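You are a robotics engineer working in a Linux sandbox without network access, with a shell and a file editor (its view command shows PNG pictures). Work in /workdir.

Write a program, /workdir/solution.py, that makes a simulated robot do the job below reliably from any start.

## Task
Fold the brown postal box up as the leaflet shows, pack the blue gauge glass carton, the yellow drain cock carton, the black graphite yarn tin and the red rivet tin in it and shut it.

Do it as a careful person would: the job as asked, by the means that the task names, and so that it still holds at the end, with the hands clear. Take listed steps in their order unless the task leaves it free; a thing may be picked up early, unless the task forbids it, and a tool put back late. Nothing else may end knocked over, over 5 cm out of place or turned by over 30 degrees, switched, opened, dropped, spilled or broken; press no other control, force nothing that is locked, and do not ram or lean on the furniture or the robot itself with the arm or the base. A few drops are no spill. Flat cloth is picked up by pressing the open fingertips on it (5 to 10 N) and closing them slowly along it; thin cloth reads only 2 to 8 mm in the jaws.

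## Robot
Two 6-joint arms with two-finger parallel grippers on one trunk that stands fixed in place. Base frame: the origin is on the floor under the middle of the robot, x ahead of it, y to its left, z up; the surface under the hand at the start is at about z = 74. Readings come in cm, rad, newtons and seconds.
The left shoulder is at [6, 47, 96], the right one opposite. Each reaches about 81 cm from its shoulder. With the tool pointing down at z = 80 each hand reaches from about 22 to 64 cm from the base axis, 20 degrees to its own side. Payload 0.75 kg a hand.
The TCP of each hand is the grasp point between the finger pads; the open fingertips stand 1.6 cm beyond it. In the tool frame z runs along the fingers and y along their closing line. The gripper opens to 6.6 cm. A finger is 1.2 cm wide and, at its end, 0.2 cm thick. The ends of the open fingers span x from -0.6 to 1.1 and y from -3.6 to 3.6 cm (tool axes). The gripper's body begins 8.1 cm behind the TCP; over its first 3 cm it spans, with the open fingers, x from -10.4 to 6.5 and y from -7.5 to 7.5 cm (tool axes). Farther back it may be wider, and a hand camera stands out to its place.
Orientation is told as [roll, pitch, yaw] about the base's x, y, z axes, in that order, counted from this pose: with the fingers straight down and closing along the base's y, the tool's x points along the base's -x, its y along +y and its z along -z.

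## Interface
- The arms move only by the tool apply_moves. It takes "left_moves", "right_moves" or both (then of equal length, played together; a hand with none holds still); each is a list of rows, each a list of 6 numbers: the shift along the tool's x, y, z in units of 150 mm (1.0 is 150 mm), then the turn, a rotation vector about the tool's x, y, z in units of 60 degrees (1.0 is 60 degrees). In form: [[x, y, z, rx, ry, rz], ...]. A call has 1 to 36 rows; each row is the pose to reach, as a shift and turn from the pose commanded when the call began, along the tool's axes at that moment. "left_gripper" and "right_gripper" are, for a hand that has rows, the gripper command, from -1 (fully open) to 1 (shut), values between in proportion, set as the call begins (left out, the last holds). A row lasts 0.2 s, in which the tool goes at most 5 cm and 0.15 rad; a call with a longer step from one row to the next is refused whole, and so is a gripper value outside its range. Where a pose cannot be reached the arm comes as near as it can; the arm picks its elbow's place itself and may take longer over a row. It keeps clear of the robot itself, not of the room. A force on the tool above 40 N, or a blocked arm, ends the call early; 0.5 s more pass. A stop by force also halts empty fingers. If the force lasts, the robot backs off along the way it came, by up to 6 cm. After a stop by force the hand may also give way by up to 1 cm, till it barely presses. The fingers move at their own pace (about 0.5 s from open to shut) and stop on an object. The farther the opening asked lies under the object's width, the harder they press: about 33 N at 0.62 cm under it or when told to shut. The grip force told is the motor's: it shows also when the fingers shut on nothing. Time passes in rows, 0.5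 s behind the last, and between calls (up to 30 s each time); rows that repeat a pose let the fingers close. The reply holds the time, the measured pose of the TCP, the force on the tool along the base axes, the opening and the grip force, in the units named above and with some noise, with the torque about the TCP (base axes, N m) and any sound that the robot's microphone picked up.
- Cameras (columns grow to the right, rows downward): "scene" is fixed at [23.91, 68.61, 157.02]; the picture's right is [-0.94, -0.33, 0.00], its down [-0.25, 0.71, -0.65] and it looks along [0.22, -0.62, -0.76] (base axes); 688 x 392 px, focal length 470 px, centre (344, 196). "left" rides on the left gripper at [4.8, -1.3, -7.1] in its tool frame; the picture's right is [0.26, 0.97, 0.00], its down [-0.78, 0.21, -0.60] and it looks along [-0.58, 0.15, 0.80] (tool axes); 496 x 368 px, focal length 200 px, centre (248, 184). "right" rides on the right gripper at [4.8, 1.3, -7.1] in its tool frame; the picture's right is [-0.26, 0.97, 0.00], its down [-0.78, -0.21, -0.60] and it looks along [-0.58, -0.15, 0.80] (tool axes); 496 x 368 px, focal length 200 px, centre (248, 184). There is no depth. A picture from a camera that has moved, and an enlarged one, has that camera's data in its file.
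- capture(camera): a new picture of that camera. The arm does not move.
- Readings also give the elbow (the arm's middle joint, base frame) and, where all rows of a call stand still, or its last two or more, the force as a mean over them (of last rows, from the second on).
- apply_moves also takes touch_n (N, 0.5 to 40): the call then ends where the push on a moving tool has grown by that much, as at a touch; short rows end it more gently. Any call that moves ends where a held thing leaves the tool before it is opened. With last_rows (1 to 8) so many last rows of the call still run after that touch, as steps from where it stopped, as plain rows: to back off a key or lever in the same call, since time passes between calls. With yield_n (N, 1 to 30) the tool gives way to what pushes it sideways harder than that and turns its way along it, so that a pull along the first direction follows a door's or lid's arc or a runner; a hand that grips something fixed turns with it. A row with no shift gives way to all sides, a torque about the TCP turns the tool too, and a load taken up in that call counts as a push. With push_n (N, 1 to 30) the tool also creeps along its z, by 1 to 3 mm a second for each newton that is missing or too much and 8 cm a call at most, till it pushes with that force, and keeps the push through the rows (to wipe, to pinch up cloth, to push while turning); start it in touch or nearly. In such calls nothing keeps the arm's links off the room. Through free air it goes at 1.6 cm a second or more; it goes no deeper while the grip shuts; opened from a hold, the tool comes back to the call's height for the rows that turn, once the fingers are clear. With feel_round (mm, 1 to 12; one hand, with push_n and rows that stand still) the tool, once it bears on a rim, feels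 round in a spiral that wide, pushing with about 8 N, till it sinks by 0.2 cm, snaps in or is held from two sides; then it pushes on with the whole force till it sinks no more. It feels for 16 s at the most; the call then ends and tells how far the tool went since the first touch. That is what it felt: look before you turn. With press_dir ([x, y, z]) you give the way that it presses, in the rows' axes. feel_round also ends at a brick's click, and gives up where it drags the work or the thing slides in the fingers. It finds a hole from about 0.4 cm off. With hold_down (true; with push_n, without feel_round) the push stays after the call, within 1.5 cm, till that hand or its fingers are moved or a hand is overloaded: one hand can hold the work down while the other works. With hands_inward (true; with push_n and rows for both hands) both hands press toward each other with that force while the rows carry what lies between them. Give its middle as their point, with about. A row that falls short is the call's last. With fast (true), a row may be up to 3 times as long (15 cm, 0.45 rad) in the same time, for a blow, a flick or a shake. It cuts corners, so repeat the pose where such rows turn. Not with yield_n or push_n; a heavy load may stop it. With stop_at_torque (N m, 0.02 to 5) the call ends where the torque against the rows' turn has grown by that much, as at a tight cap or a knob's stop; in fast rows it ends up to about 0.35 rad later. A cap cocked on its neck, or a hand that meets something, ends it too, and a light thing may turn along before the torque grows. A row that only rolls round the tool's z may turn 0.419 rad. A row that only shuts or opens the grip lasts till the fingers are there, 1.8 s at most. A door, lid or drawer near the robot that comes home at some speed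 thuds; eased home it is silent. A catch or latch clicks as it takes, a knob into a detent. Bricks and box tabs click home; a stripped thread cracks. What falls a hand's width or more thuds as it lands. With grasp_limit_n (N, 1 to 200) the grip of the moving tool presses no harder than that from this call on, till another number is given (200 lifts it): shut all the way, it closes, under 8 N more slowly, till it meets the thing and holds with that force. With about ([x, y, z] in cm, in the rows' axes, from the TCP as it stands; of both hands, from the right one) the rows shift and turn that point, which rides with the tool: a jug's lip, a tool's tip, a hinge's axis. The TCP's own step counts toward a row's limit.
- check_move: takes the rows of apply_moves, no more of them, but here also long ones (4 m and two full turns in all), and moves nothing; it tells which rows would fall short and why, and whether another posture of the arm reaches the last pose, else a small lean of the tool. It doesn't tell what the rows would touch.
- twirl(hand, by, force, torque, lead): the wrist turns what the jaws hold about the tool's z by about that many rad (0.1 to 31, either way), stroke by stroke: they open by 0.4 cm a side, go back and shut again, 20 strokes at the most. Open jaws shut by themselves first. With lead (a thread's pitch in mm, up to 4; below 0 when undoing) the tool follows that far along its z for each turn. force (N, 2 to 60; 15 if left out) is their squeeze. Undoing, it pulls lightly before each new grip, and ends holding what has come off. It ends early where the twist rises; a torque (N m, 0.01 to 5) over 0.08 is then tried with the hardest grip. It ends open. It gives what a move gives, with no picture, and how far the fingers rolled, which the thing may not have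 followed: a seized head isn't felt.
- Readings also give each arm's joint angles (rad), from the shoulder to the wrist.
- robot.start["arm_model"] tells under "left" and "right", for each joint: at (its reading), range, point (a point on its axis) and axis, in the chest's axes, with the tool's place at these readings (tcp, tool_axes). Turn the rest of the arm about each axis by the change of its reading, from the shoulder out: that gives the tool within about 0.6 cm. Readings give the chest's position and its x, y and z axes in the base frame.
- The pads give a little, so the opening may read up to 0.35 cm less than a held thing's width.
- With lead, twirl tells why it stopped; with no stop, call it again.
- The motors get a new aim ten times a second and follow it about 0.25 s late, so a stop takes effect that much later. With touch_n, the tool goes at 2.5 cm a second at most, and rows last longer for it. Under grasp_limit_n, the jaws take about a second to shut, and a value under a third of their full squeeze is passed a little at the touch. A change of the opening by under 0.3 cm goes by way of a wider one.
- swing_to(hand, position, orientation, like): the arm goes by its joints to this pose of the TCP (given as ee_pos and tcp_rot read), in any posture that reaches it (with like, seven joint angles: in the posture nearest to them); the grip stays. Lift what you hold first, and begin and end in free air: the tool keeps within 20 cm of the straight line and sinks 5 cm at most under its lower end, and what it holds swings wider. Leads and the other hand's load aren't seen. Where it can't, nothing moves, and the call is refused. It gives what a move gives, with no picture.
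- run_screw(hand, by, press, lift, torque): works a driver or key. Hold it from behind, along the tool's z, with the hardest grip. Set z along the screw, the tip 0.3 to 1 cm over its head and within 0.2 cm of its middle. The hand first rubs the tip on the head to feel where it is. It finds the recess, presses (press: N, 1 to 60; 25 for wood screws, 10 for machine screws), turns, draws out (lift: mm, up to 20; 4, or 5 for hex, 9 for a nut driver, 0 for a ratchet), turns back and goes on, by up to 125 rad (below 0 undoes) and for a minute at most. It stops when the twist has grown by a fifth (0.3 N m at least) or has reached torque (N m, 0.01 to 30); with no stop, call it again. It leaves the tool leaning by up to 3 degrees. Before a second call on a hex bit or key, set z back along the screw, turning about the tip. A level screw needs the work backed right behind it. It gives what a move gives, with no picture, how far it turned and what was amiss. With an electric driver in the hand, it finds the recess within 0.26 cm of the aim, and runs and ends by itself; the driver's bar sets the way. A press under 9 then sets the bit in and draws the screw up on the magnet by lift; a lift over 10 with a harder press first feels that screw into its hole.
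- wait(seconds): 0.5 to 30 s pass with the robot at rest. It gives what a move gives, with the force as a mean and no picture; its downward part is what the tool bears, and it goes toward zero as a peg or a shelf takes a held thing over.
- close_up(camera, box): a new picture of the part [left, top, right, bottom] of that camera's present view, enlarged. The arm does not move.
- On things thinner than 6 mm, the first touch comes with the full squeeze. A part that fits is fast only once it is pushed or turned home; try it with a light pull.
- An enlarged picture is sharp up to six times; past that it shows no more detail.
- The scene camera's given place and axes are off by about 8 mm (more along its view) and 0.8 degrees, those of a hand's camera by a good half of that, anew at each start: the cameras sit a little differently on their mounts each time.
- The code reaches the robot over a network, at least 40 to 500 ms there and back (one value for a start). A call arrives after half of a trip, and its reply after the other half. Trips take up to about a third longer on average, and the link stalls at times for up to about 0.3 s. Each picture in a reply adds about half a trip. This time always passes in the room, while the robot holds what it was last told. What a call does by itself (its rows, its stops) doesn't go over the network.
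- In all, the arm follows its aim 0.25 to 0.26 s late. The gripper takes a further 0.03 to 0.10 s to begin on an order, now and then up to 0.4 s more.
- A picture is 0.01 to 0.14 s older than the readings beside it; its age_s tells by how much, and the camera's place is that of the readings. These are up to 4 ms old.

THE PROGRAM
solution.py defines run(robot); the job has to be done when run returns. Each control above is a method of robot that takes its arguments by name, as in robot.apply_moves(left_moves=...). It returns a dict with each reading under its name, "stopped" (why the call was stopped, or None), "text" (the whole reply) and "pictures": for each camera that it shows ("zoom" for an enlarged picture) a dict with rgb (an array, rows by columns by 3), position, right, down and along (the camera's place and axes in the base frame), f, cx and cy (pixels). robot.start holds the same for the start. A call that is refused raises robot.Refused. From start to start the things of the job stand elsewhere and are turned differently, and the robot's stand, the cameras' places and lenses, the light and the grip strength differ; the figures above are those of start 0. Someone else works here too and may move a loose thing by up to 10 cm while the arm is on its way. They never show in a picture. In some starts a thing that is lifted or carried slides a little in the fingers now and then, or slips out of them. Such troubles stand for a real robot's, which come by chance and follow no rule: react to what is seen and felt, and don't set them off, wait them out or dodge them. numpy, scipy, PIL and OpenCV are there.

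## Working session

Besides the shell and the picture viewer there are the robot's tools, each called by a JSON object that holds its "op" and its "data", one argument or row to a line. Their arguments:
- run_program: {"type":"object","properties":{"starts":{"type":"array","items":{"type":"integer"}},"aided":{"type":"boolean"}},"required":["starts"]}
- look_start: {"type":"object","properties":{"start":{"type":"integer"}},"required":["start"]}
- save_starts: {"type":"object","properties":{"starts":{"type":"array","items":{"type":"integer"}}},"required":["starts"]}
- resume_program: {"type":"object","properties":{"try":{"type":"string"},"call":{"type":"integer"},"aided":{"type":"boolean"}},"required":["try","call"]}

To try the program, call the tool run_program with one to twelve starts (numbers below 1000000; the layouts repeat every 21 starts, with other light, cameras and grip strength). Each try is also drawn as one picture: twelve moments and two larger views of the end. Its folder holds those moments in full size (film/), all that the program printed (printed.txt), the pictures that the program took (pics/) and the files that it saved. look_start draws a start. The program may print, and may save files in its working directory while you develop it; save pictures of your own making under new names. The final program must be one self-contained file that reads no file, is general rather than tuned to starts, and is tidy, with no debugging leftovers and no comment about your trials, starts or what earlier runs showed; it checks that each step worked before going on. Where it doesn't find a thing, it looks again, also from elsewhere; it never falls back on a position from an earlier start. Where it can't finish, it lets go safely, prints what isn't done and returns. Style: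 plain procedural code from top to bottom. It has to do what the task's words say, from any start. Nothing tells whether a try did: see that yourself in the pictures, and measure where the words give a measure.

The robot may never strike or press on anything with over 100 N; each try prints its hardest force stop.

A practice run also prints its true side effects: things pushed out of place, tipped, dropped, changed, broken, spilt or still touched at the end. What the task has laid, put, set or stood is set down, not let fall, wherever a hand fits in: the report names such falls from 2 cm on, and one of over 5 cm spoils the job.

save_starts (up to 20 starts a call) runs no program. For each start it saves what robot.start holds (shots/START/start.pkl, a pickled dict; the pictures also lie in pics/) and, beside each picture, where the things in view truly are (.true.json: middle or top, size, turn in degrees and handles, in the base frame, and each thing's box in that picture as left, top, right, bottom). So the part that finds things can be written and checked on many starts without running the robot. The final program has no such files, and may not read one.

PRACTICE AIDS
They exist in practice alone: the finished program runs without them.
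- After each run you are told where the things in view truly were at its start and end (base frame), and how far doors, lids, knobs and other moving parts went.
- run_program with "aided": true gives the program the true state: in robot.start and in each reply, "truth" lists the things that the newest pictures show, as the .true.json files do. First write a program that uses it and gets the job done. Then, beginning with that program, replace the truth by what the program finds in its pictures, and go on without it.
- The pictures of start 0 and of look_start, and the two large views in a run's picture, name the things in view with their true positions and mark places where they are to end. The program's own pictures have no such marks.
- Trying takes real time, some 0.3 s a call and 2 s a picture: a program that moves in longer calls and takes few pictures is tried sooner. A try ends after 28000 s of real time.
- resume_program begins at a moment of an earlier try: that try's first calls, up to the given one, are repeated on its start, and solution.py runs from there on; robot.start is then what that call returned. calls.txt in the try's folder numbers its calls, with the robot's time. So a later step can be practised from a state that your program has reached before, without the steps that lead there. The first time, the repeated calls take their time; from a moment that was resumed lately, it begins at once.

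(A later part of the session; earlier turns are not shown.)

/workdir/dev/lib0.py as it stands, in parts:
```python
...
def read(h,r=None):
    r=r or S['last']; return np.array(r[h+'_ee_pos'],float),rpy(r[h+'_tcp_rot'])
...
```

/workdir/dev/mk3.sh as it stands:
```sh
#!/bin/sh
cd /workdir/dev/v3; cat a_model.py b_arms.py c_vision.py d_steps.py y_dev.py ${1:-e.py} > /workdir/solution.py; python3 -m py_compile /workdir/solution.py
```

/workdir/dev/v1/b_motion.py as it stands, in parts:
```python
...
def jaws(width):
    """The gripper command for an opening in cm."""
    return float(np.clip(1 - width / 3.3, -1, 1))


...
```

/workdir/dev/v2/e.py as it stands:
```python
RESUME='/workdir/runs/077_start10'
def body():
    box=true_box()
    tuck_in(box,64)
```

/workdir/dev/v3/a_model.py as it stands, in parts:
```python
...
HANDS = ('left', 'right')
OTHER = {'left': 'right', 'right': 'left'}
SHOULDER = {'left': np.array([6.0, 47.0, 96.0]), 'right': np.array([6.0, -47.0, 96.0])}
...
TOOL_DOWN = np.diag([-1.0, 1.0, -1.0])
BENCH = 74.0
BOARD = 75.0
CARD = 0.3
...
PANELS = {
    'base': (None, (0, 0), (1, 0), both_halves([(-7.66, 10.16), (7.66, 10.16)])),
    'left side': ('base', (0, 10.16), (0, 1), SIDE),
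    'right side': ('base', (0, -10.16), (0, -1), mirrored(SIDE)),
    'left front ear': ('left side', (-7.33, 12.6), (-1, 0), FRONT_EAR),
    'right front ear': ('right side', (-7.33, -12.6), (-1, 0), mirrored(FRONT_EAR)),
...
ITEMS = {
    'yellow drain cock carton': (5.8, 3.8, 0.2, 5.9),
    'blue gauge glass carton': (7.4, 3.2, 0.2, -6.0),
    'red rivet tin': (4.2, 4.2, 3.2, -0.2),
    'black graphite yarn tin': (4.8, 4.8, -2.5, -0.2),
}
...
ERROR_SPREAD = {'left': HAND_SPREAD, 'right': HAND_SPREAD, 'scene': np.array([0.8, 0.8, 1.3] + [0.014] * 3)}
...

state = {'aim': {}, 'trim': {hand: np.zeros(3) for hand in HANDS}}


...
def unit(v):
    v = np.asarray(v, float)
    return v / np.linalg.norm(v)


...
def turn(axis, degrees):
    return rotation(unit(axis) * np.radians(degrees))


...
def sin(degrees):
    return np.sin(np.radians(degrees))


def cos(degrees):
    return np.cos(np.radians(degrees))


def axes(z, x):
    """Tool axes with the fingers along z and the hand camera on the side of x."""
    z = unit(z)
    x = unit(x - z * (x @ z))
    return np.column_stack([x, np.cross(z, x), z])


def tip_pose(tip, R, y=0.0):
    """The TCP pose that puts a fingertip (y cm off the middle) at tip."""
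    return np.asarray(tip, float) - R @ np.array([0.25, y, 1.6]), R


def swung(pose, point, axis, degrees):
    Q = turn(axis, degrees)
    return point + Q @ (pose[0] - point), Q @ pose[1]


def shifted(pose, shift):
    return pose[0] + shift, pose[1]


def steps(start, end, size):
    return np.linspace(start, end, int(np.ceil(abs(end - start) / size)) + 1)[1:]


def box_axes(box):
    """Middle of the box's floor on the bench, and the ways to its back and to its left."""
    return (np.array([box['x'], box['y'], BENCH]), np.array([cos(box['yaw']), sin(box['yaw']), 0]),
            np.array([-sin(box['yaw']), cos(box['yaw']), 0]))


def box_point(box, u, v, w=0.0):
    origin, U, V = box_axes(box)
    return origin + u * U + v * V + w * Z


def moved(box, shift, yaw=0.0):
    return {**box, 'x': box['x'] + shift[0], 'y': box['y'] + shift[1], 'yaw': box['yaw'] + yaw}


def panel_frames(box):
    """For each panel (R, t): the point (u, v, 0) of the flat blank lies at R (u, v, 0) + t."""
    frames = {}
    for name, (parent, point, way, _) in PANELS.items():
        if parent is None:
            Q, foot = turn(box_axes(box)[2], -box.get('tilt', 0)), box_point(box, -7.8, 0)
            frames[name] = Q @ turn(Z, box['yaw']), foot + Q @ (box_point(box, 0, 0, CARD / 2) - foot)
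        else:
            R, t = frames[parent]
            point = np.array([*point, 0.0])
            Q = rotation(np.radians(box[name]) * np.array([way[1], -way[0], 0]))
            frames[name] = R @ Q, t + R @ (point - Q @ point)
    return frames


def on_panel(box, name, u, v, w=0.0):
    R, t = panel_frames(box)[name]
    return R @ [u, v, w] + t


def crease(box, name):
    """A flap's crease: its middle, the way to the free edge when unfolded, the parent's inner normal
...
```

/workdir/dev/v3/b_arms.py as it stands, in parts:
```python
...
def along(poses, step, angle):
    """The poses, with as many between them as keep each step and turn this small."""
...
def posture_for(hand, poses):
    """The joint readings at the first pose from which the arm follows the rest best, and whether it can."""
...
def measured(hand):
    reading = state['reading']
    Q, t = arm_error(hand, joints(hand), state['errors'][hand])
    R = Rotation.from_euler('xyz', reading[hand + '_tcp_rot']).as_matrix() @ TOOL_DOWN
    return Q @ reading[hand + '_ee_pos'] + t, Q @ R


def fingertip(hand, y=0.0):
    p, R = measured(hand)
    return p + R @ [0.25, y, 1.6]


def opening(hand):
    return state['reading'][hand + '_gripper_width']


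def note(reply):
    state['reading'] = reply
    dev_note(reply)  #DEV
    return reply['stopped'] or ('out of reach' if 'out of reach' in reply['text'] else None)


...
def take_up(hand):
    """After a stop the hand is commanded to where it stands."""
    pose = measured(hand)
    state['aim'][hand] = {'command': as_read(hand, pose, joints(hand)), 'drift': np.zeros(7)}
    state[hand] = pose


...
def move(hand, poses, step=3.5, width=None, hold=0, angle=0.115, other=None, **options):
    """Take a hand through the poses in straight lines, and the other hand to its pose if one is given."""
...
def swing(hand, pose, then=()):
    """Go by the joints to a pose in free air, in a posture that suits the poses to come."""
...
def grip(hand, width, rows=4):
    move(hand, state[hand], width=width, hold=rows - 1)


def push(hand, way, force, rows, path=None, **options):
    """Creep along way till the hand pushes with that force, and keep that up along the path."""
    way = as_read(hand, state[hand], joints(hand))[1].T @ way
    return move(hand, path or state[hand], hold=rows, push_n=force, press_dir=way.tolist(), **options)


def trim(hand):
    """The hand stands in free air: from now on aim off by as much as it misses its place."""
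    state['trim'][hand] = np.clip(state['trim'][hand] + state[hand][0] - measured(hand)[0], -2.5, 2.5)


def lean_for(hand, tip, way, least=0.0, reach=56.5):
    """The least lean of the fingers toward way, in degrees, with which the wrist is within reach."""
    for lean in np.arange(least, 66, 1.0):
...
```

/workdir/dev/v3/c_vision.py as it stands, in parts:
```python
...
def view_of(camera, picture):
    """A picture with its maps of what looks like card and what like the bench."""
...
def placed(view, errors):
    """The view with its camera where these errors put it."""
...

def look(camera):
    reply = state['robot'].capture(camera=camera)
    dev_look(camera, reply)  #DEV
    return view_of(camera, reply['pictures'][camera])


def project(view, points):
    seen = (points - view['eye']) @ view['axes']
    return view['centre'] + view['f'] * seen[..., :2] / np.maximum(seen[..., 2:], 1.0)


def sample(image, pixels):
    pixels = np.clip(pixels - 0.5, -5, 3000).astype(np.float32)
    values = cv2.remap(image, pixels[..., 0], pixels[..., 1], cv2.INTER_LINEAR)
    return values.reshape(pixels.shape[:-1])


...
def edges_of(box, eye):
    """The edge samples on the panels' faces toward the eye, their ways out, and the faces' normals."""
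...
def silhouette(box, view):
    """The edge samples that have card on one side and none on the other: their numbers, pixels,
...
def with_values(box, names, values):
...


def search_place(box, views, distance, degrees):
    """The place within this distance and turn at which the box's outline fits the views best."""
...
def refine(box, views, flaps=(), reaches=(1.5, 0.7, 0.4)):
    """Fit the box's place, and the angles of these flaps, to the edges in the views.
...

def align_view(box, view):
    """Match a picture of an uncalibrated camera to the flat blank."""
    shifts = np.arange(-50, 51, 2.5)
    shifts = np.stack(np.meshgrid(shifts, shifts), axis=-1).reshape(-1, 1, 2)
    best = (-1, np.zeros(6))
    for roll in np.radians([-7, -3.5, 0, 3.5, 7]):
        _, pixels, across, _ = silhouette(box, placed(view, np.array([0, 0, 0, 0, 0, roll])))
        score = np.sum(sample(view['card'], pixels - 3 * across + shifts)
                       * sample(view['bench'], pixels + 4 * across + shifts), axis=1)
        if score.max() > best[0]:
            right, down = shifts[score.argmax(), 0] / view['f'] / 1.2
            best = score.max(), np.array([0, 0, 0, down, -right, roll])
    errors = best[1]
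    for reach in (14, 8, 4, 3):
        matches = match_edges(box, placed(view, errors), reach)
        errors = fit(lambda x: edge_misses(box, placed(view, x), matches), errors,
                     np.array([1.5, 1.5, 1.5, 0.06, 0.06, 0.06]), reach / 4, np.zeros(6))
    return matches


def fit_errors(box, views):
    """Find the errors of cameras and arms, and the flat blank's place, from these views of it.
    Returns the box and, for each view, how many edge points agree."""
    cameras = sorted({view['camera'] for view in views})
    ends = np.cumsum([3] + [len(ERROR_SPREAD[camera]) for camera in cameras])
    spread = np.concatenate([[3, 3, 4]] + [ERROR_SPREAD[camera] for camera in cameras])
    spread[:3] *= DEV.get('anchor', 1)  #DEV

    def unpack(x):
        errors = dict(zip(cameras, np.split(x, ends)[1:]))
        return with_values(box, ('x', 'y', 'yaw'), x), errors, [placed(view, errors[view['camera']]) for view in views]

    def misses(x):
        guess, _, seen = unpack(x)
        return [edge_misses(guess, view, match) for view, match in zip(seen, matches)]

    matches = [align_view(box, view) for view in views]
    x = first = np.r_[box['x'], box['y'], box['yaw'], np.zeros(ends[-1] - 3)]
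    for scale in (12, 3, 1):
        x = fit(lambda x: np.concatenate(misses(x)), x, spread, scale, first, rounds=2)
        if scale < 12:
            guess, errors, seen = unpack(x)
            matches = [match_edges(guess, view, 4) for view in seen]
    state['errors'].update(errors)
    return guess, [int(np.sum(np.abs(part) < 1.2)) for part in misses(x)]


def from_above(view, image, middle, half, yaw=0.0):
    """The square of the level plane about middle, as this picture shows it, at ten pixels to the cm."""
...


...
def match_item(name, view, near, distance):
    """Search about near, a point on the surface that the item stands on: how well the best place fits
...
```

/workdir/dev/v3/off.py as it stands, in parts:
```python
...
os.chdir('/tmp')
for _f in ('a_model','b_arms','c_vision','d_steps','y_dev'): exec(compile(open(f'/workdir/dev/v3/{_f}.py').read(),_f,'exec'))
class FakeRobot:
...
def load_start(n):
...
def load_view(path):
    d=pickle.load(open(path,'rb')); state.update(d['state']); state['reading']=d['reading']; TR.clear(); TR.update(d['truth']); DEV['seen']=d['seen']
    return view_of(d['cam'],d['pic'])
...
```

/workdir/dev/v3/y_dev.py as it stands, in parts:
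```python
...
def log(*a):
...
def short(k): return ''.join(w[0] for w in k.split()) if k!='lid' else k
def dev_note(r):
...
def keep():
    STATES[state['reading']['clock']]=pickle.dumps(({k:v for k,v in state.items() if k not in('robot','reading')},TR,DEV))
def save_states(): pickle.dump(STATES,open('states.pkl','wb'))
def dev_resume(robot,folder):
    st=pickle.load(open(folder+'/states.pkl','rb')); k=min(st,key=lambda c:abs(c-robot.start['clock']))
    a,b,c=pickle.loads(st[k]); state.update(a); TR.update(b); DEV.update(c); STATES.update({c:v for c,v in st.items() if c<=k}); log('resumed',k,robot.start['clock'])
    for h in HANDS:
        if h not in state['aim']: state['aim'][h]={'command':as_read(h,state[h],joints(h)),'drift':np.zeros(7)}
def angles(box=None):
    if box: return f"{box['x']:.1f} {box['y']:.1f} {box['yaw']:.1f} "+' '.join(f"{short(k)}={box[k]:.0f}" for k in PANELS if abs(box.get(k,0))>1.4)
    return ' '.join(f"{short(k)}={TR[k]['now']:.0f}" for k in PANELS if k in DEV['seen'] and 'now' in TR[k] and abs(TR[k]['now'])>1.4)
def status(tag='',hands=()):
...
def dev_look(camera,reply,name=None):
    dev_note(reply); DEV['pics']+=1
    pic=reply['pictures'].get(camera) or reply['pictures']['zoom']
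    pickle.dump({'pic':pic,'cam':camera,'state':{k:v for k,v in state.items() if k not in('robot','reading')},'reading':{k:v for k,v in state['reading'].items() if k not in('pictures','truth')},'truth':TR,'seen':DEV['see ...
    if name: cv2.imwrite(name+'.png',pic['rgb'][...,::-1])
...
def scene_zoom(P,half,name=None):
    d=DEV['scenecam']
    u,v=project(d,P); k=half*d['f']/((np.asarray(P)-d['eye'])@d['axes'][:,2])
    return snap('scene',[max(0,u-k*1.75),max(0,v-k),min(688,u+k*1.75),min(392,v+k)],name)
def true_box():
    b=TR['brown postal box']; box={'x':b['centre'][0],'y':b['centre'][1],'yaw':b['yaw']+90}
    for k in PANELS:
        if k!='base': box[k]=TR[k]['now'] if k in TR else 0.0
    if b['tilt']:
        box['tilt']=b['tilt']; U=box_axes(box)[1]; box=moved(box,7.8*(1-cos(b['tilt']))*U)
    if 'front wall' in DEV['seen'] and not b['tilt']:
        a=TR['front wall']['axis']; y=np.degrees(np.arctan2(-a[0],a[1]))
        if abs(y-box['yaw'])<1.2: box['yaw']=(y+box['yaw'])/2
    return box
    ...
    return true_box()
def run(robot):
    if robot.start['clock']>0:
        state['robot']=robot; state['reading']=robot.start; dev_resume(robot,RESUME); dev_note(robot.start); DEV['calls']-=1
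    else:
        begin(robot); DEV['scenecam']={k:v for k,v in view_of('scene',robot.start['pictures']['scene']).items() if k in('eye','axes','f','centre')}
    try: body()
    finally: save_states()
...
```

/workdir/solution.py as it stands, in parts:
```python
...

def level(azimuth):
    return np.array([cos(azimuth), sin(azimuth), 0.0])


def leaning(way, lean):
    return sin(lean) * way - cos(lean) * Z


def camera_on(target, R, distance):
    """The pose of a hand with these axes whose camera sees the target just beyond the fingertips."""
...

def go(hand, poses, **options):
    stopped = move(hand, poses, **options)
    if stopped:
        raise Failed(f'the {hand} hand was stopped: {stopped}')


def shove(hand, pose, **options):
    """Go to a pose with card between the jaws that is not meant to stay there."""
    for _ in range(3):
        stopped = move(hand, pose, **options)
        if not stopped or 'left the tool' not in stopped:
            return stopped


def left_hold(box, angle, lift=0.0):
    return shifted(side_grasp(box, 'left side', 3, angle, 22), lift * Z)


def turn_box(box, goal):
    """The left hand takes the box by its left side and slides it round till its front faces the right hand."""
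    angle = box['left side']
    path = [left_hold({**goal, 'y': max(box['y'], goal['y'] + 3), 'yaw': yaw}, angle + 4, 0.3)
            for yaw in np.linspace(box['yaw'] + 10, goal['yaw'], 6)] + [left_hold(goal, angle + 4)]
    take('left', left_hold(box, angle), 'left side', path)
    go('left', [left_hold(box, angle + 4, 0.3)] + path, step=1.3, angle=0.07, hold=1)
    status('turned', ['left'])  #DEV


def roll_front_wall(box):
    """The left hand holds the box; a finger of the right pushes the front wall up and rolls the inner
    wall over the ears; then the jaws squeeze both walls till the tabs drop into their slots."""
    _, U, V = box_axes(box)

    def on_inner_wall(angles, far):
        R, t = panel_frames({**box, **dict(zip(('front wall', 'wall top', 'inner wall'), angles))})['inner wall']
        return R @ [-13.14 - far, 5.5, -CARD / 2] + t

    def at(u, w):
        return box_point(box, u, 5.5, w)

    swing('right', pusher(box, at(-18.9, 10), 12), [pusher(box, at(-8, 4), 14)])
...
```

```bash
cd /workdir/dev/v3; python3 - <<'E'
s=open('a_model.py').read()
s=s.replace("state = {'aim': {}, 'trim': {hand: np.zeros(3) for hand in HANDS}}\n",
"""state = {'aim': {}, 'trim': {hand: np.zeros(3) for hand in HANDS}, 'heard': ''}

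# What is known of the box: x, y and yaw of its floor, its tilt forward, and each flap's angle, in degrees.
BOX = {'x': 40.0, 'y': 22.0, 'yaw': 0.0, 'tilt': 0.0, **{name: 0.0 for name in list(PANELS)[1:]}}


class Failed(Exception):
    \"\"\"A step that could not be done.\"\"\"
""").replace("-box.get('tilt', 0)","-box['tilt']")
s=s.replace('''def axes(z, x):''','''def level(azimuth):
    return np.array([cos(azimuth), sin(azimuth), 0.0])


def leaning(way, lean):
    return sin(lean) * way - cos(lean) * Z


def axes(z, x):''')
open('a_model.py','w').write(s)

s=open('b_arms.py').read()
s=s.replace("""    state['reading'] = reply
""","""    state['reading'] = reply
    state['heard'] += ' '.join(line for line in reply['text'].splitlines() if line.startswith('heard'))
""")
s+='''

def go(hand, poses, **options):
    stopped = move(hand, poses, **options)
    if stopped:
        raise Failed(f'the {hand} hand was stopped: {stopped}')


def shove(hand, pose, **options):
    """Go to a pose with card between the jaws that is not meant to stay there."""
    for _ in range(3):
        if 'left the tool' not in (move(hand, pose, **options) or ''):
            break


def let_go(hand, rise):
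    """Lift a pressing hand off; its command has crept some way under the surface."""
    move(hand, shifted(state[hand], rise * Z), step=2.5)
    swing(hand, measured(hand))


def release(hand, width, back=7.0):
    grip(hand, width, 3)
    move(hand, shifted(state[hand], -back * state[hand][1][:, 2]), step=2)
    status('released', [hand])  #DEV


def park(hand):
    pose = np.array([22.0, 30.0, 108.0] if hand == 'left' else [32.0, -30.0, 98.0]), TOOL_DOWN
    if np.linalg.norm(state[hand][0] - pose[0]) > 0.1:
        swing(hand, pose)


def clear_hands():
    """Let go of the card, draw back along the fingers and park."""
    for hand in HANDS:
        if measured(hand)[0][2] < BENCH + 22:
            release(hand, max(opening(hand), 3.0), 8)
            move(hand, shifted(state[hand], 8 * Z))
        park(hand)
'''
open('b_arms.py','w').write(s)

s=open('c_vision.py').read()
s=s.replace('''def look(camera):
    reply = state['robot'].capture(camera=camera)
    dev_look(camera, reply)  #DEV
    return view_of(camera, reply['pictures'][camera])
''','''def look(camera):
    reply = state['robot'].capture(camera=camera)
    dev_look(camera, reply)  #DEV
    return view_of(camera, reply['pictures'][camera])


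def look_closely(points):
    """An enlarged picture of these points from the scene camera."""
    view = placed(state['scene'], state['errors']['scene'])
    pixels, size = project(view, points), np.array(view['red'].shape[::-1])
    corners = np.r_[np.clip(pixels.min(axis=0), 0, size - 60), np.clip(pixels.max(axis=0), 60, size)]
    reply = state['robot'].close_up(camera='scene', box=corners.astype(int).tolist())
    dev_look('scene', reply)  #DEV
    return view_of('scene', reply['pictures']['zoom'])
''')
s=s.replace('''def align_view(''','''def agreement(box, views):
    """How many points of the box's outline the views bear out, less those that lie on bare bench."""
    total = 0.0
    for view in views:
        _, pixels, across, cut = silhouette(box, view)
        if len(pixels):
            gap = 0.45 * view['f'] / np.linalg.norm(box_point(box, 0, 0) - view['eye']) * across
            inside, outside = (pixels - gap)[None], (pixels + gap + cut[:, None] * across)[None]
            total += np.sum(sample(view['card'], inside) * sample(view['bench'], outside) - sample(view['bench'], inside))
    return total


def search_flaps(box, views, flaps):
    """Each flap at the angle that fits the views best; where they tell little it stays as expected."""
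    for name in flaps:
        angles = np.r_[box[name], -20:100:4]
        scores = [agreement({**box, name: angle}, views) - 0.04 * abs(angle - box[name]) for angle in angles]
        box = {**box, name: float(angles[np.argmax(scores)])}
    return box


def align_view(''')
s=s.replace("    spread[:3] *= DEV.get('anchor', 1)  #DEV\n","")
open('c_vision.py','w').write(s)
E
cat > d_steps.py <<'E'


# ---------------------------------------------------------------- finding the box

def begin(robot):
    start = robot.start
    state.update(robot=robot, chest=np.array(start['chest position'], float),
                 arms={hand: {key: np.array(value, float) for key, value in start['arm_model'][hand].items()}
                       for hand in HANDS},
                 errors={camera: np.zeros(len(spread)) for camera, spread in ERROR_SPREAD.items()})
    note(start)
    for hand in HANDS:
        take_up(hand)


def view_from(hand, target, azimuth, lean, camera, distance):
    """Look at the target with the fingers leaning toward azimuth, or as near to that as the arm reaches."""
    toward = unit((target - SHOULDER[hand]) * [1, 1, 0])
    for share in np.arange(0, 1.01, 0.1):
        R = axes((1 - share) * leaning(level(azimuth), lean) + share * leaning(toward, 50), level(camera))
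        pose = target - R @ (distance * unit([-0.35, 0, 1]) + [4.8, 0, -7.1]), R
        if posture_for(hand, [shifted(pose, 2 * toward)])[1] and pose[0][2] > BENCH + 12:
            swing(hand, pose)
            note(state['robot'].wait(seconds=0.5))
            return [look(hand)]
    return []


def calibrate():
    """Find the flat blank and look at it from many sides, to learn how far arms and cameras are off."""
    for _ in range(3):
        park('left')
        park('right')
        state['scene'] = first = look('scene')
        box = refine(search_place(BOX, [first], 18, 60), [first])[0]
        views = [first]
        for way in ((-90, 48, 180, 32), (0, 35, 180, 32), (0, 35, 90, 32), (-90, 15, 90, 32),
                    (90, 30, 180, 30), (180, 15, 180, 34), (-90, 30, -110, 32), (0, 0, 180, 38)):
            views += view_from('left', box_point(box, 4, 0), *way)
        park('left')
        for way in ((90, 50, -90, 36), (90, 45, 180, 34), (60, 20, 180, 36), (90, 25, -20, 36),
                    (120, 25, -90, 36), (20, 40, -130, 34)):
            views += view_from('right', box_point(box, 2, -6), *way)
        park('right')
        views.append(look('scene'))
        if agreement(box, views[-1:]) > 0.8 * agreement(box, [first]):
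            box, counts = fit_errors(box, views)
            log('calibrated', angles(box), counts, state['errors'])  #DEV
            good = [view['camera'] for view, count in zip(views, counts) if count > 20]
            if min(good.count(hand) for hand in HANDS) >= 4:
                return BOX.update(box)
    raise Failed('the blank was not found')


def box_surroundings():
    return edges_of(BOX, Z)[0] + 5 * np.array([X, -X, Y, -Y])[:, None]


def locate(*flaps):
    """Look where the box is and how these flaps stand; if it is not where it should be, search wider."""
    _, U, V = box_axes(BOX)
    camera = V if BOX['yaw'] > 45 else -V
    views = view_from('left', box_point(BOX, 3, 0) + 4 * camera, 0, 0, np.degrees(np.arctan2(camera[1], camera[0])), 42)
    views.append(look_closely(box_surroundings().reshape(-1, 3)))
    for distance, degrees in ((3.75, 10), (15, 50)):
        box = search_flaps(search_place(BOX, views, distance, degrees), views, flaps)
        box = refine(box, views, flaps)[0]
        share = agreement(box, views) / sum(len(silhouette(box, view)[0]) for view in views)
        dev_located(box, views, flaps, share)  #DEV
        if share > 0.3:
            return BOX.update(box)
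        park('left')
        views.append(look('scene'))
        if opening('right') > 1.5 or state['right'][0][2] > BENCH + 15:
            views += view_from('right', box_point(BOX, 0, 0), 90, 40, -90, 45)
            park('right')
    raise Failed('the box was not found')


def work(what, step, done, *flaps):
    """Do a step, and do it again till it runs through and the pictures show it done."""
    for _ in range(4):
        log('---', what)  #DEV
        dev_checkpoint(what)  #DEV
        try:
            step()
            locate(*flaps)
            if done():
                return
        except (Failed, state['robot'].Refused) as trouble:
            print(f'Trying again to {what}: {trouble}')
            log('FAILED', trouble)  #DEV
            clear_hands()
            BOX['tilt'] = 0.0
            locate(*flaps)
    raise Failed(f'could not {what}')


def stands_at(place):
    return np.hypot(BOX['x'] - place['x'], BOX['y'] - place['y']) < 2.0 and abs(BOX['yaw'] - place['yaw']) < 7


# ---------------------------------------------------------------- sides and ears

FLAT_PLACE = {'x': 37.0, 'y': 31.0, 'yaw': 0.0}


def slide_blank():
    """Press both fingertips on the floor of the box and slide it to where both hands can work on it."""
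    def pressing(box):
        return tip_pose(box_point(box, 2, 0, CARD), axes(-Z, -box_axes(box)[2]))

    start, goal = pressing(BOX), pressing({**BOX, **FLAT_PLACE})
    swing('left', shifted(start, 9 * Z), [goal])
    go('left', shifted(start, 0.2 * Z), step=1.5, width=6.6, hold=1)
    push('left', -Z, 5, 5)
    status('pressing', ['left'])  #DEV
    push('left', -Z, 5, 2, along([state['left'], shifted(goal, 0.2 * Z + 0.7 * unit(goal[0] - start[0]))], 0.7, 0.04)[1:])
    status('slid', ['left'])  #DEV
    BOX.update(FLAT_PLACE)
    let_go('left', 9)


def hold_down(u, v, force):
    """The right hand presses the card onto the bench at (u, v), and goes on pressing."""
    tip = box_point(BOX, u, v, CARD)
    way = unit((tip - SHOULDER['right']) * [1, 1, 0])
    pose = tip_pose(tip, axes(leaning(way, lean_for('right', tip, way, least=25)), -way))
    swing('right', shifted(pose, 10 * Z))
    go('right', shifted(pose, 2 * Z), step=2, width=0, hold=1)
    go('right', shifted(state['right'], (pose[0] - measured('right')[0]) - 0.6 * way), step=1.0, hold=1)
    push('right', -Z, force, 7, hold_down=True)
    status(f"hold {fingertip('right') - tip}", ['right'])  #DEV


def prise_up(u):
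    """With the right side held down, a fingertip pushes against the blank's left edge, lifts it by friction
    and bends the left side, so that its edge stays off the bench."""
    _, U, V = box_axes(BOX)
    start = tip_pose(box_point(BOX, u, 15.8, 0.3), axes(leaning(-V, 61), -U), 3.3)
    swing('left', shifted(start, 8 * Z))
    go('left', shifted(start, 0.5 * Z), step=1.5, hold=1, width=6.6)
    move('left', shifted(start, -0.9 * Z), step=0.1, touch_n=3)
    gap = (fingertip('left', 3.3) - box_point(BOX, u, 14.3)) @ V
    move('left', shifted(state['left'], 0.1 * Z - gap * V), step=0.3)
    push('left', -V, 7, 3)
    edge = fingertip('left', 3.3)
    status(f"poke v={(edge - box_point(BOX, 0, 0)) @ V:.2f} z={edge[2] - BENCH:.2f}", ['left'])  #DEV
    hinge, shift, aim = edge - 25.1 * V, measured('left')[0] - state['left'][0], state['aim']['left']
    touching = state['left'] = shifted(state['left'], shift)
    aim['command'] = shifted(aim['command'], shift)

    def lifted(angle, inward):
        return swung(shifted(touching, -inward * V), hinge, U, angle)

    move('left', [lifted(angle, angle / 30) for angle in np.r_[1:6, 7:32:2]], hold=1)
    status('lifted', ['left'])  #DEV
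    path = [lifted(angle, inward) for angle, inward in ((26, 0.2), (21, -0.6), (16, -1.4), (11, -2.4))]
    move('left', path + [shifted(path[-1], 5 * V + 3 * Z)], step=2)
    status('released', ['left'])  #DEV


def pinch_pose(box, name, angle, lift, camera, depth=2.8):
    """The hand's pose with a flap between the jaws at this angle, the fingertips depth cm from its crease
    and the crease lift cm above its place."""
    point, out, normal, axis = crease(box, name)
    way = cos(angle) * out + sin(angle) * normal
    return tip_pose(point + lift * Z + depth * way, axes(-way, axis * np.sign(axis @ camera)))


def holds_card(hand):
    return 0.1 < opening(hand) < 1.3


def take(hand, grasp, what, then=(), width=3.2):
    """Come along the fingers to the grasp and pinch the card there."""
    back = -grasp[1][:, 2]
    swing(hand, shifted(grasp, 9 * back), [grasp, *then])
    go(hand, [shifted(grasp, 4 * back), grasp], step=1.3, width=width, hold=1)
    go(hand, grasp, width=0, hold=3)
    status('taken', [hand])  #DEV
    if not holds_card(hand):
        raise Failed(f'the {what} is not in the jaws')


def raised(tilt, angle, lift):
    """The left hand's pose at the left side when the floor is tilted about its right crease."""
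    _, U, V = box_axes(BOX)
    return pinch_pose(moved(BOX, 20.3 * (cos(tilt) - 1) * V), 'left side', angle, 20.3 * sin(tilt) + lift, -U)


def scoop_left_side():
    """Slip the lower finger under the left side and pinch it. Returns whether it is in the jaws."""
    _, U, V = box_axes(BOX)
    R = axes(leaning(-V, 61), -U)
    path = [tip_pose(box_point(BOX, 0, v, w), R, 3.3) for v, w in ((16.3, 0.85), (13.6, 0.85), (12.6, 1.6), (11.9, 2.4))]
    swing('left', shifted(path[0], 7 * Z))
    go('left', path[0], step=1.5, hold=1, width=6.6)
    go('left', path[1:], step=0.6, hold=1)
    go('left', raised(11, 29, 0.3), step=0.5, hold=3, width=0)
    status('pinched', ['left'])  #DEV
    return holds_card('left')


def lift_left_side():
    """Get hold of the left side and raise the blank by it, which also creases the held right side."""
    if not stands_at(FLAT_PLACE):
        slide_blank()
        locate()
    hold_down(-5, -13, 20)
    for _ in range(3):
        prise_up(-5)
        if scoop_left_side():
            break
    else:
        raise Failed('the left side is not in the jaws')
    push('right', -Z, 12, 3, hold_down=True)
    BOX.update({'left side': 20.0, 'right side': 26.0})
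    go('left', [raised(tilt, tilt + 10, -0.2) for tilt in (25, 35, 45, 55, 65, 72)], step=2, hold=1)
    status('raised', HANDS)  #DEV
    go('left', [raised(tilt, 80, 0) for tilt in (55, 40, 25)], step=2.5)
    let_go('right', 16)
    park('right')
    go('left', raised(0, 80, 0.8), step=1)


def fold_side(name):
    """Pinch a side, fold it over as far as the gripper's body allows, and let it spring back."""
    if min(BOX['left side'], BOX['right side']) < 14:
        lift_left_side()
        name, start = 'left side', 80
    else:
        start = max(40, BOX[name])
        path = [pinch_pose(BOX, name, angle, 0.3, -X) for angle in (start, 90, 147)]
        take('left', path[0], name, path, 4.0)
    BOX[name] = 75.0
    go('left', [pinch_pose(BOX, name, angle, 0.2, -X) for angle in steps(start, 147, 7)], hold=3)
    status(name, ['left'])  #DEV
    go('left', [pinch_pose(BOX, name, angle, 0.2, -X) for angle in steps(147, 98, 7)], hold=1)
    release('left', 4.5, 8)


def ear_pose(name, angle, side=None):
    """The hand's pose with an ear between the jaws, the fingers coming down along its crease."""
    point, flat, normal, axis = crease({**BOX, PANELS[name][0]: side} if side else BOX, name)
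    up, way = axis * np.sign(axis[2]), cos(angle) * flat + sin(angle) * normal
    return tip_pose(point + 3.6 * way + 0.9 * up, axes(-up, way))


def fold_ear(name, strokes):
    """Roll an ear about its crease. That leans outward meanwhile, so the bench keeps the box from turning along."""
    path = [ear_pose(name, angle, 72) for angle in steps(BOX[name], 160, 6.5)]
    take('left', ear_pose(name, BOX[name]), name, path)
    BOX[name] = 80.0 + 4 * strokes
    go('left', path, hold=5)
    for _ in range(strokes - 1):
        go('left', [ear_pose(name, angle, 72) for angle in np.r_[steps(160, 95, 6.5), steps(95, 160, 6.5)]], hold=5)
    status(name, ['left'])  #DEV
    go('left', [ear_pose(name, 135, 74), ear_pose(name, 112, 82)], hold=1)
    release('left', 4.5)


# ---------------------------------------------------------------- the front wall

TURNED_PLACE = {'x': 40.0, 'y': 27.0, 'yaw': 90.0}


def left_hold(box, angle, lift=0.0):
    """The left hand's pose with the left side between the jaws, its body slanting toward the box's back."""
    U = box_axes(box)[1]
    point, out, normal, _ = crease(box, 'left side')
    up = cos(angle) * out + sin(angle) * normal
    return tip_pose(point + 3 * U + 1.8 * up + lift * Z, axes(-cos(22) * up - sin(22) * U, -U))


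def carry_box(place):
    """The left hand takes the box by its left side and slides it to this place."""
    angle, count = BOX['left side'], int(abs(place['yaw'] - BOX['yaw']) / 15) + 2
    way = np.linspace([BOX[key] for key in place], list(place.values()), count)
    path = [left_hold(with_values(BOX, place, values), angle + 4, 0.3) for values in way]
    take('left', left_hold(BOX, angle), 'left side', path)
    BOX.update(place)
    go('left', path + [left_hold(BOX, angle + 4)], step=1.3, angle=0.07, hold=1)
    status('carried', ['left'])  #DEV


def turn_box():
    carry_box(TURNED_PLACE)
    release('left', 2.5)


def tip_forward():
    """Tip the box forward by an ear: the bench bends the front wall up."""
    name, V = 'left front ear', box_axes(BOX)[2]
    grasp = shifted(ear_pose(name, 88, 86), -0.1 * Z)
    path = [swung(grasp, crease(BOX, 'front wall')[0] + 0.2 * Z, V, -angle) for angle in np.linspace(0, 46, 7)]
    take('left', shifted(ear_pose(name, BOX[name]), -0.4 * Z), name, path)
    BOX['front wall'] = 19.0
    go('left', path, step=2.5, angle=0.09, hold=2)
    status('tipped', ['left'])  #DEV
    go('left', path[-2::-1], step=2.5, hold=1)
    release('left', 2.5)


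def pusher(tip, lean, width=0.0, slant=0):
    """The right hand's pose with the back of its far fingertip at tip, leaning as little as it can."""
    _, U, V = box_axes(BOX)
    lean = lean_for('right', tip - width / 2 * U + 21.6 * sin(slant) * V, U, least=lean, reach=57.2)
    R = axes(leaning(U, lean) * cos(slant) - sin(slant) * V, V)
    return tip_pose(tip, R, np.sign(R[:, 1] @ U) * (width / 2 + 0.2))


def at(u, w):
    """The place where the right hand works on the front wall."""
    return box_point(BOX, u, 5.5, w)


def raise_front_wall():
    """A finger of the right hand lifts the front wall, and the left hand draws the box up against it."""
    carry_box({'x': 41.0, 'y': 24.0, 'yaw': 90.0})
    swing('right', pusher(at(-18.9, 10), 12), [pusher(at(-8, 4), 14)])
    go('right', pusher(at(-18.9, 4), 12), step=1.5, width=0, hold=1)
    trim('right')
    go('right', [pusher(at(u, w), 12) for u, w in ((-18.9, 1.7), (-17.7, 1.7))], step=0.6, hold=1)
    go('right', [pusher(at(u, w), 12) for u, w in ((-17.0, 2.6), (-16.0, 4.1), (-14.7, 5.8))], step=0.6, hold=1)
    status('up', HANDS)  #DEV
    go('right', pusher(at(-14.0, 6.6), 12, 5.8), width=5.8, step=1.5, hold=2)
    BOX['y'] -= 9
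    go('left', left_hold(BOX, 78), step=0.8, other=pusher(at(-9.0, 7.5), 10, 5.8), hold=1)
    status('dragged', HANDS)  #DEV
    BOX['x'] -= 3.5
    go('left', left_hold(BOX, 92), angle=0.06, other=pusher(at(-8.6, 7.8), 10, 5.8), hold=1)
    push('left', -Z, 16, 5, hold_down=True)
    status('held', HANDS)  #DEV
    box = {**moved(BOX, (1, 1), 3), 'left side': 91.0, 'front wall': 78.0, 'wall top': 8.0, 'inner wall': 7.0}
    views = [look('left'), look_closely(box_surroundings().reshape(-1, 3))]
    box = refine(search_place(box, views, 2.25, 5), views)[0]
    dev_located(box, views, (), 0)  #DEV
    BOX.update(with_values(BOX, ('x', 'y', 'yaw'), (box['x'], box['y'], box['yaw'])))


def roll_inner_wall():
    """The far finger rolls the inner wall over the ears, and both fingers come down astride the front wall."""
    def on_inner_wall(angles, far):
        return on_panel(with_values(BOX, ('front wall', 'wall top', 'inner wall'), angles), 'inner wall', -13.14 - far, 5.5, -CARD / 2)

    trim('right')
    go('right', [pusher(on_inner_wall(angles, 3.6), 10, 5.8) for angles in ((88, 15, 10), (90, 30, 20))], step=0.6, hold=1)
    status('bent', HANDS)  #DEV
    go('right', [pusher(on_inner_wall(angles, 3.5), 14, 5.8) for angles in ((90, 44, 34), (90, 54, 42))], step=0.6, hold=1)
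    status('over', HANDS)  #DEV
    for u, w, lean, width, slant in ((-3.6, 4.0, 12, 4.9, 0), (-4.1, 3.3, 6, 4.3, 4), (-3.9, 2.4, 0, 4.6, 12),
                                     (-4.6, 1.2, 0, 4.0, 12)):
        shove('right', pusher(at(u, w), lean, width, slant), width=width, step=0.6, hold=1)
        status(f'down {w}', HANDS)  #DEV


def squeeze_front_wall():
    """The jaws squeeze both walls together while the left hand tips the box, so that they press low on
    the inner wall. Then they drag it down till its tabs click into the floor."""
    _, U, V = box_axes(BOX)

    def astride(tilt, u, w, **options):
        tip = on_panel({**BOX, 'tilt': tilt * 0.7}, 'base', u, 5.5, w)
        held = swung(left_hold(BOX, 91, 0.4), box_point(BOX, -7.8, 0), V, -tilt)
        shove('right', pusher(tip, 0, 0, 12), width=0, step=0.6, hold=4, other=swung(held, held[0], V, tilt / 2), **options)
        status(f'astride {u} {tilt}', HANDS)  #DEV

    state['heard'] = ''
    shove('right', pusher(at(-7.0, 0.9), 0, 0, 12), width=0, hold=4)
    status('squeezed', HANDS)  #DEV
    astride(12, -7.0, 0.3, grasp_limit_n=13)
    astride(25, -7.1, 0.0)
    astride(25, -7.3, 0.3, grasp_limit_n=200)
    astride(12, -7.2, 0.8)
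    for squeeze in (15, 13, 11):
        if 'click' not in state['heard']:
            push('right', unit(-Z - 0.35 * U), 12, 6, width=0, grasp_limit_n=squeeze)
            status('seated', HANDS)  #DEV
    move('right', state['right'], width=2.5, hold=3, grasp_limit_n=200)
    let_go('right', 10)
    move('left', left_hold(BOX, 90), hold=1)


def press_wall_top():
    """Press the inner wall right down into its slots."""
    U = box_axes(BOX)[1]
    tip = at(-7.1, 5.1)
    pose = tip_pose(tip, axes(leaning(U, lean_for('right', tip, U)), -U))
    go('right', shifted(pose, 1.5 * Z), step=1.5, width=0, hold=1)
    trim('right')
    go('right', shifted(pose, 0.2 * Z), hold=1)
    push('right', -Z, 19, 9)
    status('pressed', HANDS)  #DEV
    let_go('right', 12)


def fold_front_wall():
    raise_front_wall()
    roll_inner_wall()
    squeeze_front_wall()
    if 'click' in state['heard']:
        press_wall_top()
        BOX.update({'front wall': 90.0, 'wall top': 85.0, 'inner wall': 95.0, 'left side': 89.0, 'right side': 89.0,
                    'left front ear': 90.0, 'right front ear': 90.0})
    else:
        BOX.update({'front wall': 55.0, 'wall top': 40.0, 'inner wall': 45.0})
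    release('left', 2.2)
    park('right')


# ---------------------------------------------------------------- back wall, wings and tuck flap

PACKING_PLACE = {'x': 38.5, 'y': 15.5, 'yaw': 90.0}


def front_grasp(box):
    """The right hand's pose with the finished front wall between its jaws."""
    _, V, up = panel_frames(box)['base'][0].T
    return tip_pose(on_panel(box, 'base', -7.33, 4, 1.6), axes(-cos(12) * up - sin(12) * V, V))


def hold_front_wall():
    """The right hand holds the box by its front wall, tipped forward a little, as its reach demands."""
    if BOX['tilt'] == 0 or not holds_card('right'):
        tilt = max(12, lean_for('right', box_point(BOX, -7.33, 8.5, 1.6), box_axes(BOX)[1]) + 2)
        take('right', front_grasp({**BOX, 'tilt': tilt}), 'front wall', width=4.5)
        BOX.update(PACKING_PLACE, tilt=11.0)
        go('right', front_grasp({**BOX, 'tilt': 12}), step=1, hold=1)


def raise_back_wall():
    """The right hand tips the box forward, so that the left gets under the lid and pushes the back wall up."""
    hold_front_wall()
    _, U, V = box_axes(BOX)

    def behind(radius, angle, tilt, lean=60):
        tip = on_panel({**BOX, 'tilt': tilt, 'back wall': angle, 'lid': 0}, 'lid', 7.66 + radius, 3, -0.3)
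        return tip_pose(tip, axes(leaning(-U, lean), V))

    go('right', front_grasp({**BOX, 'tilt': 20}), hold=1)
    under = behind(17, -15, 20)
    swing('left', shifted(under, 11 * U + 20 * Z), [under, behind(7, 95, 12, 50)])
    go('left', [shifted(under, 11 * U + 3 * Z), shifted(under, 8 * U), under], step=3, width=0)
    BOX['back wall'] = 39.0
    go('left', [behind(17, angle, 20) for angle in (0, 15, 30, 40)], step=2.5)
    go('left', behind(13, 62, 12), step=2, other=front_grasp({**BOX, 'tilt': 12}))
    status('rising', HANDS)  #DEV
    go('left', [behind(radius, angle, 12, 55) for radius, angle in ((10, 74), (7.5, 86), (6.5, 100))], step=1.2, hold=2)
    status('upright', HANDS)  #DEV
    path = [behind(radius, angle, 12) for radius, angle in ((12, 70), (17, 50), (21, 35), (28, 30))]
    go('left', path + [shifted(path[-1], 10 * Z)], step=2.5)


def wing_pose(name, angle):
    """The hand's pose with a wing's front end between the jaws, the fingers slanting from along its crease."""
    point, flat, normal, _ = crease(BOX, name)
    ahead, way = panel_frames(BOX)['lid'][0][:, 0], cos(angle) * flat + sin(angle) * normal
    slant = np.interp(angle, [20, 100], [0, 25])
    return point + 3.5 * ahead + 2.8 * way, axes(-cos(slant) * ahead - sin(slant) * way, way)


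def fold_wing(name):
    hold_front_wall()
    path = [wing_pose(name, angle) for angle in steps(BOX[name], 165, 7)]
    take('left', wing_pose(name, BOX[name]), name, path, 6.0)
    BOX.update({name: 87.0, 'tuck flap': -16.0})
    go('left', path, hold=3)
    go('left', [wing_pose(name, angle) for angle in np.r_[steps(165, 100, 7), steps(100, 165, 7)]], hold=3)
    status(name, HANDS)  #DEV
    go('left', [wing_pose(name, angle) for angle in steps(165, 92, 7)], hold=1)
    release('left', 3.5, 8)


def fold_tuck_flap():
    """Pinch the tuck flap and fold it over, lowering the lid meanwhile to keep clear of the right hand."""
    hold_front_wall()
    V, start = box_axes(BOX)[2], BOX['tuck flap']

    def pinch(angle, level_till):
        back_wall = np.interp(angle, [level_till, 122], [BOX['back wall'], 24])
        return pinch_pose({**BOX, 'back wall': back_wall, 'lid': -4}, 'tuck flap', angle, 0, V, 1.8)

    path = [pinch(angle, 50) for angle in steps(start, 122, 7)]
    take('left', pinch_pose(BOX, 'tuck flap', start, 0, V, 1.8), 'tuck flap', path, 6.0)
    BOX['tuck flap'] = 64.0
    go('left', path, hold=3)
    status('tuck', HANDS)  #DEV
    go('left', [pinch(angle, 85) for angle in steps(122, 85, 7)], hold=1)
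    release('left', 5)
    move('right', front_grasp({**BOX, 'tilt': 7}), hold=1)
    release('right', 3, 12)
    park('right')
    BOX.update({'tilt': 0.0, 'back wall': 34.0})


def fold_box():
    sides = 'left side', 'right side'
    if not stands_at(FLAT_PLACE):
        work('slide the blank', slide_blank, lambda: stands_at(FLAT_PLACE))
    for name in sides:
        work(f'fold the {name}', lambda: fold_side(name), lambda: BOX[name] > 66, *sides)
    for name, strokes in (('left front ear', 1), ('right front ear', 1), ('left back ear', 3), ('right back ear', 3)):
        work(f'fold the {name}', lambda: fold_ear(name, strokes), lambda: BOX[name] > 60, name, *sides)
    work('turn the box', turn_box, lambda: stands_at(TURNED_PLACE), *sides)
    work('crease the front wall', tip_forward, lambda: BOX['front wall'] > 12, 'front wall', *sides)
    work('fold the front wall', fold_front_wall, lambda: BOX['front wall'] > 80, 'front wall', *sides)
    work('raise the back wall', raise_back_wall, lambda: BOX['back wall'] > 26, 'back wall')
    for name in ('left lid wing', 'right lid wing'):
        work(f'fold the {name}', lambda: fold_wing(name), lambda: BOX[name] > 65, 'back wall', name, 'tuck flap')
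    work('fold the tuck flap', fold_tuck_flap, lambda: BOX['tuck flap'] > 45, 'back wall', 'tuck flap')
E
cat > e_pack.py <<'E'


# ---------------------------------------------------------------- packing

def in_box(point):
    """A point's u and v in the box."""
    origin, U, V = box_axes(BOX)
    return np.array([(point - origin) @ U, (point - origin) @ V])


def see_item(name, view, near, distance):
    """Find an item about near, and what it stands on: the box's floor, the bench or the board."""
    score, point, yaw = match_item(name, view, near, distance)
    bench = from_above(view, view['bench'], point, ITEMS[name][0] / 2 + 1).mean()
    height = BENCH + CARD if np.all(np.abs(in_box(point)) < (7, 10)) else BENCH if bench > 0.4 else BOARD
    if height != near[2]:
        score, point, yaw = match_item(name, view, np.array([*point[:2], height]), 2)
    dev_item(name, view, score, point, yaw)  #DEV
    return (point, yaw) if score > (0.25 if view['camera'] in HANDS else 0.15) else None


def search_item(name):
    """Look for an item all over the work place: from the scene camera, then from both hands."""
    middle = np.array([38.0, -2.0, BOARD])
    for camera, y in (('scene', 0), ('right', -12), ('left', 16), ('right', -26), ('left', 32)):
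        park('left')
        park('right')
        if camera == 'scene':
            views = [look_closely(middle + 24 * np.array([X, -X, Y, -Y]))]
        else:
            views = view_from(camera, np.array([38.0, y, BOARD]), 0, 0, -90, 36)
        for view in views:
            found = see_item(name, view, np.array([38.0, y - 2, BOARD]), 22)
            if found:
                return found
    raise Failed(f'the {name} was not found')


def item_axes(hand, name, point, yaw):
    """The hand's axes for taking an item across its width, and how far it has to lean to reach it."""
    toward = unit((point - SHOULDER[hand]) * [1, 1, 0])
    way = level(yaw) * np.sign(level(yaw) @ toward) if 'carton' in name else toward
    lean = lean_for(hand, point + 0.3 * Z, way, reach=55.5)
    return axes(leaning(way, lean), -way), lean


def item_pose(point, R, height=0.0):
    """The pose in which the pads' ends are on the sides of an item that stands so high above point."""
    return point + (1.2 + height) * Z - R @ [0.25, 0, 0.8], R


def pick(hand, name, point, yaw):
    """Hover over an item, follow it by the hand's camera and take it. Returns where it was, or None."""
    width = ITEMS[name][1]
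    R = item_axes(hand, name, point, yaw)[0]
    swing(hand, item_pose(point, R, 13), [item_pose(point, R)])
    go(hand, state[hand], width=6.6, hold=3)
    found = see_item(name, look(hand), point, 12)
    for _ in range(3):
        if not found or item_axes(hand, name, *found)[1] > 30:
            return None
        point, yaw = found
        R = item_axes(hand, name, point, yaw)[0]
        go(hand, [item_pose(point, R, 13), item_pose(point, R, 6)], step=2.5, hold=2)
        found = see_item(name, look(hand), point, 12)
        if found and np.linalg.norm(found[0] - point) < 1.5:
            break
    else:
        return None
    point = found[0]
    go(hand, item_pose(point, R, 2.8), step=1.5, hold=1, width=min(6.6, width + 2.2))
    trim(hand)
    go(hand, item_pose(point, R), step=1, hold=1)
    go(hand, state[hand], width=0, hold=6, grasp_limit_n=16)
    status(f'picked {name}', [hand])  #DEV
    if not width - 0.6 < opening(hand) < width + 0.4:
        raise Failed(f'the {name} is not in the jaws')
    return point


def put(hand, name, start, goal, way):
    """Carry the held item from start to goal, its length along way, and set it down."""
    R0 = state[hand][1]
    heading = -unit(R0[:, 0] * [1, 1, 0])
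    R = turn(Z, np.degrees(np.arctan2(np.cross(heading, way)[2], heading @ way))) @ R0
    height = BENCH + 6.6 if hand == 'left' else BOARD + 3.2
    go(hand, [item_pose(start, R0, height - start[2]), item_pose(goal, R, height - goal[2])], step=2.2, hold=1)
    if opening(hand) < ITEMS[name][1] - 0.8:
        raise Failed(f'the {name} has slipped')
    trim(hand)
    go(hand, item_pose(goal, R, 1.2), step=1.5)
    move(hand, item_pose(goal, R, -0.1), step=0.5, hold=2)
    status(f'put {name}', [hand])  #DEV
    move(hand, state[hand], width=ITEMS[name][1] + 1.3, hold=4, grasp_limit_n=200)
    go(hand, shifted(state[hand], 13 * Z), step=2.5, hold=2)


def pack_item(name, found, spot):
    """The left hand lays an item in the box. One beyond its reach the right hand first moves to spot."""
    for _ in range(8):
        try:
            point, yaw = found or search_item(name)
            if point[2] < BOARD and np.all(np.abs(in_box(point) - ITEMS[name][2:]) < 1.2):
                return
            hand = 'left' if item_axes('left', name, point, yaw)[1] < 25 else 'right'
            park(OTHER[hand])
            if hand == 'left':
                locate('back wall')
                goal, way = box_point(BOX, *ITEMS[name][2:], CARD), -box_axes(BOX)[1]
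            else:
                goal, way = spot, unit((SHOULDER['left'] - spot) * [1, 1, 0])
            start, found = pick(hand, name, point, yaw), None
            if start is not None:
                put(hand, name, start, goal, way)
                found = see_item(name, look(hand), goal, 6)
        except (Failed, state['robot'].Refused) as trouble:
            print(f'Trying again to pack the {name}: {trouble}')
            log('FAILED', trouble)  #DEV
            found = None
            clear_hands()
    raise Failed(f'could not pack the {name}')


def pack():
    places = {name: search_item(name) for name in ITEMS}
    names = sorted(ITEMS, key=lambda name: np.linalg.norm(places[name][0] - SHOULDER['left']))
    for name in names:
        log('---', name)  #DEV
        dev_checkpoint(name)  #DEV
        pack_item(name, places[name], places[names[0]][0])


# ---------------------------------------------------------------- shutting the lid

def cradle(back_wall, lid, far=4.6):
    """The left hand's pose with one fingertip so far up the lid and the other behind the back wall."""
    _, U, V = box_axes(BOX)
    bent = {**BOX, 'back wall': back_wall, 'lid': lid}
    upper = on_panel(bent, 'lid', 12.47 + far, 0, -CARD / 2)
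    across = upper - on_panel(bent, 'back wall', 11.07, 0, -CARD / 2)
    R = axes(leaning(-U, min(58, np.degrees(np.arctan2(across[2], -across @ U)))), V)
    return tip_pose(upper, R, np.sign(R[2, 1]) * 2.4)


def lower_lid():
    """A fingertip of the right hand stops the box from sliding, while the left pushes the back wall up
    and brings the lid down till its wings are inside the sides."""
    _, U, V = box_axes(BOX)
    stop = tip_pose(box_point(BOX, -8.0, 2, 2.5), axes(leaning(U, 48), V))
    swing('right', shifted(stop, -4 * U + 8 * Z))
    go('right', [shifted(stop, -2 * U), stop], step=1.5, width=0, hold=1)
    start, lid = BOX['back wall'], BOX['lid']
    under = cradle(start - 12, lid, 13)
    swing('left', shifted(under, 9 * U + 20 * Z), [under, cradle(90, 40), cradle(90, 90)])
    go('left', [shifted(under, 9 * U + 3 * Z), shifted(under, 4 * U), under], step=3, width=4.6)
    BOX.update({'back wall': 55.0, 'lid': 35.0})
    go('left', [cradle(max(start, angle), lid, far) for angle, far in ((40, 12), (58, 10), (72, 7.7), (84, 5.7))], step=1.5)
    go('left', [cradle(92, max(lid, angle)) for angle in (15, 30, 40, 50, 60, 68)], step=0.6, angle=0.07, hold=1)
    status('lowered', HANDS)  #DEV


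def tuck_in():
    """The right fingertip bends the tuck flap in behind the front wall, and the left presses the lid home."""
    U = box_axes(BOX)[1]

    def on_tuck(lid, angle, far):
        tip = on_panel({**BOX, 'back wall': 90, 'lid': lid, 'tuck flap': angle}, 'tuck flap', 26.72 + far, 2, -0.25)
        return tip_pose(tip, state['right'][1])

    first = on_tuck(69, BOX['tuck flap'], 2.8)
    go('right', [shifted(state['right'], -2.5 * U), shifted(first, -2.5 * U + 0.5 * Z)], step=1.5, hold=1)
    go('right', [on_tuck(69, angle, 2.8) for angle in steps(BOX['tuck flap'] - 10, 108, 10)], step=0.5, hold=1)
    status('pushed', HANDS)  #DEV
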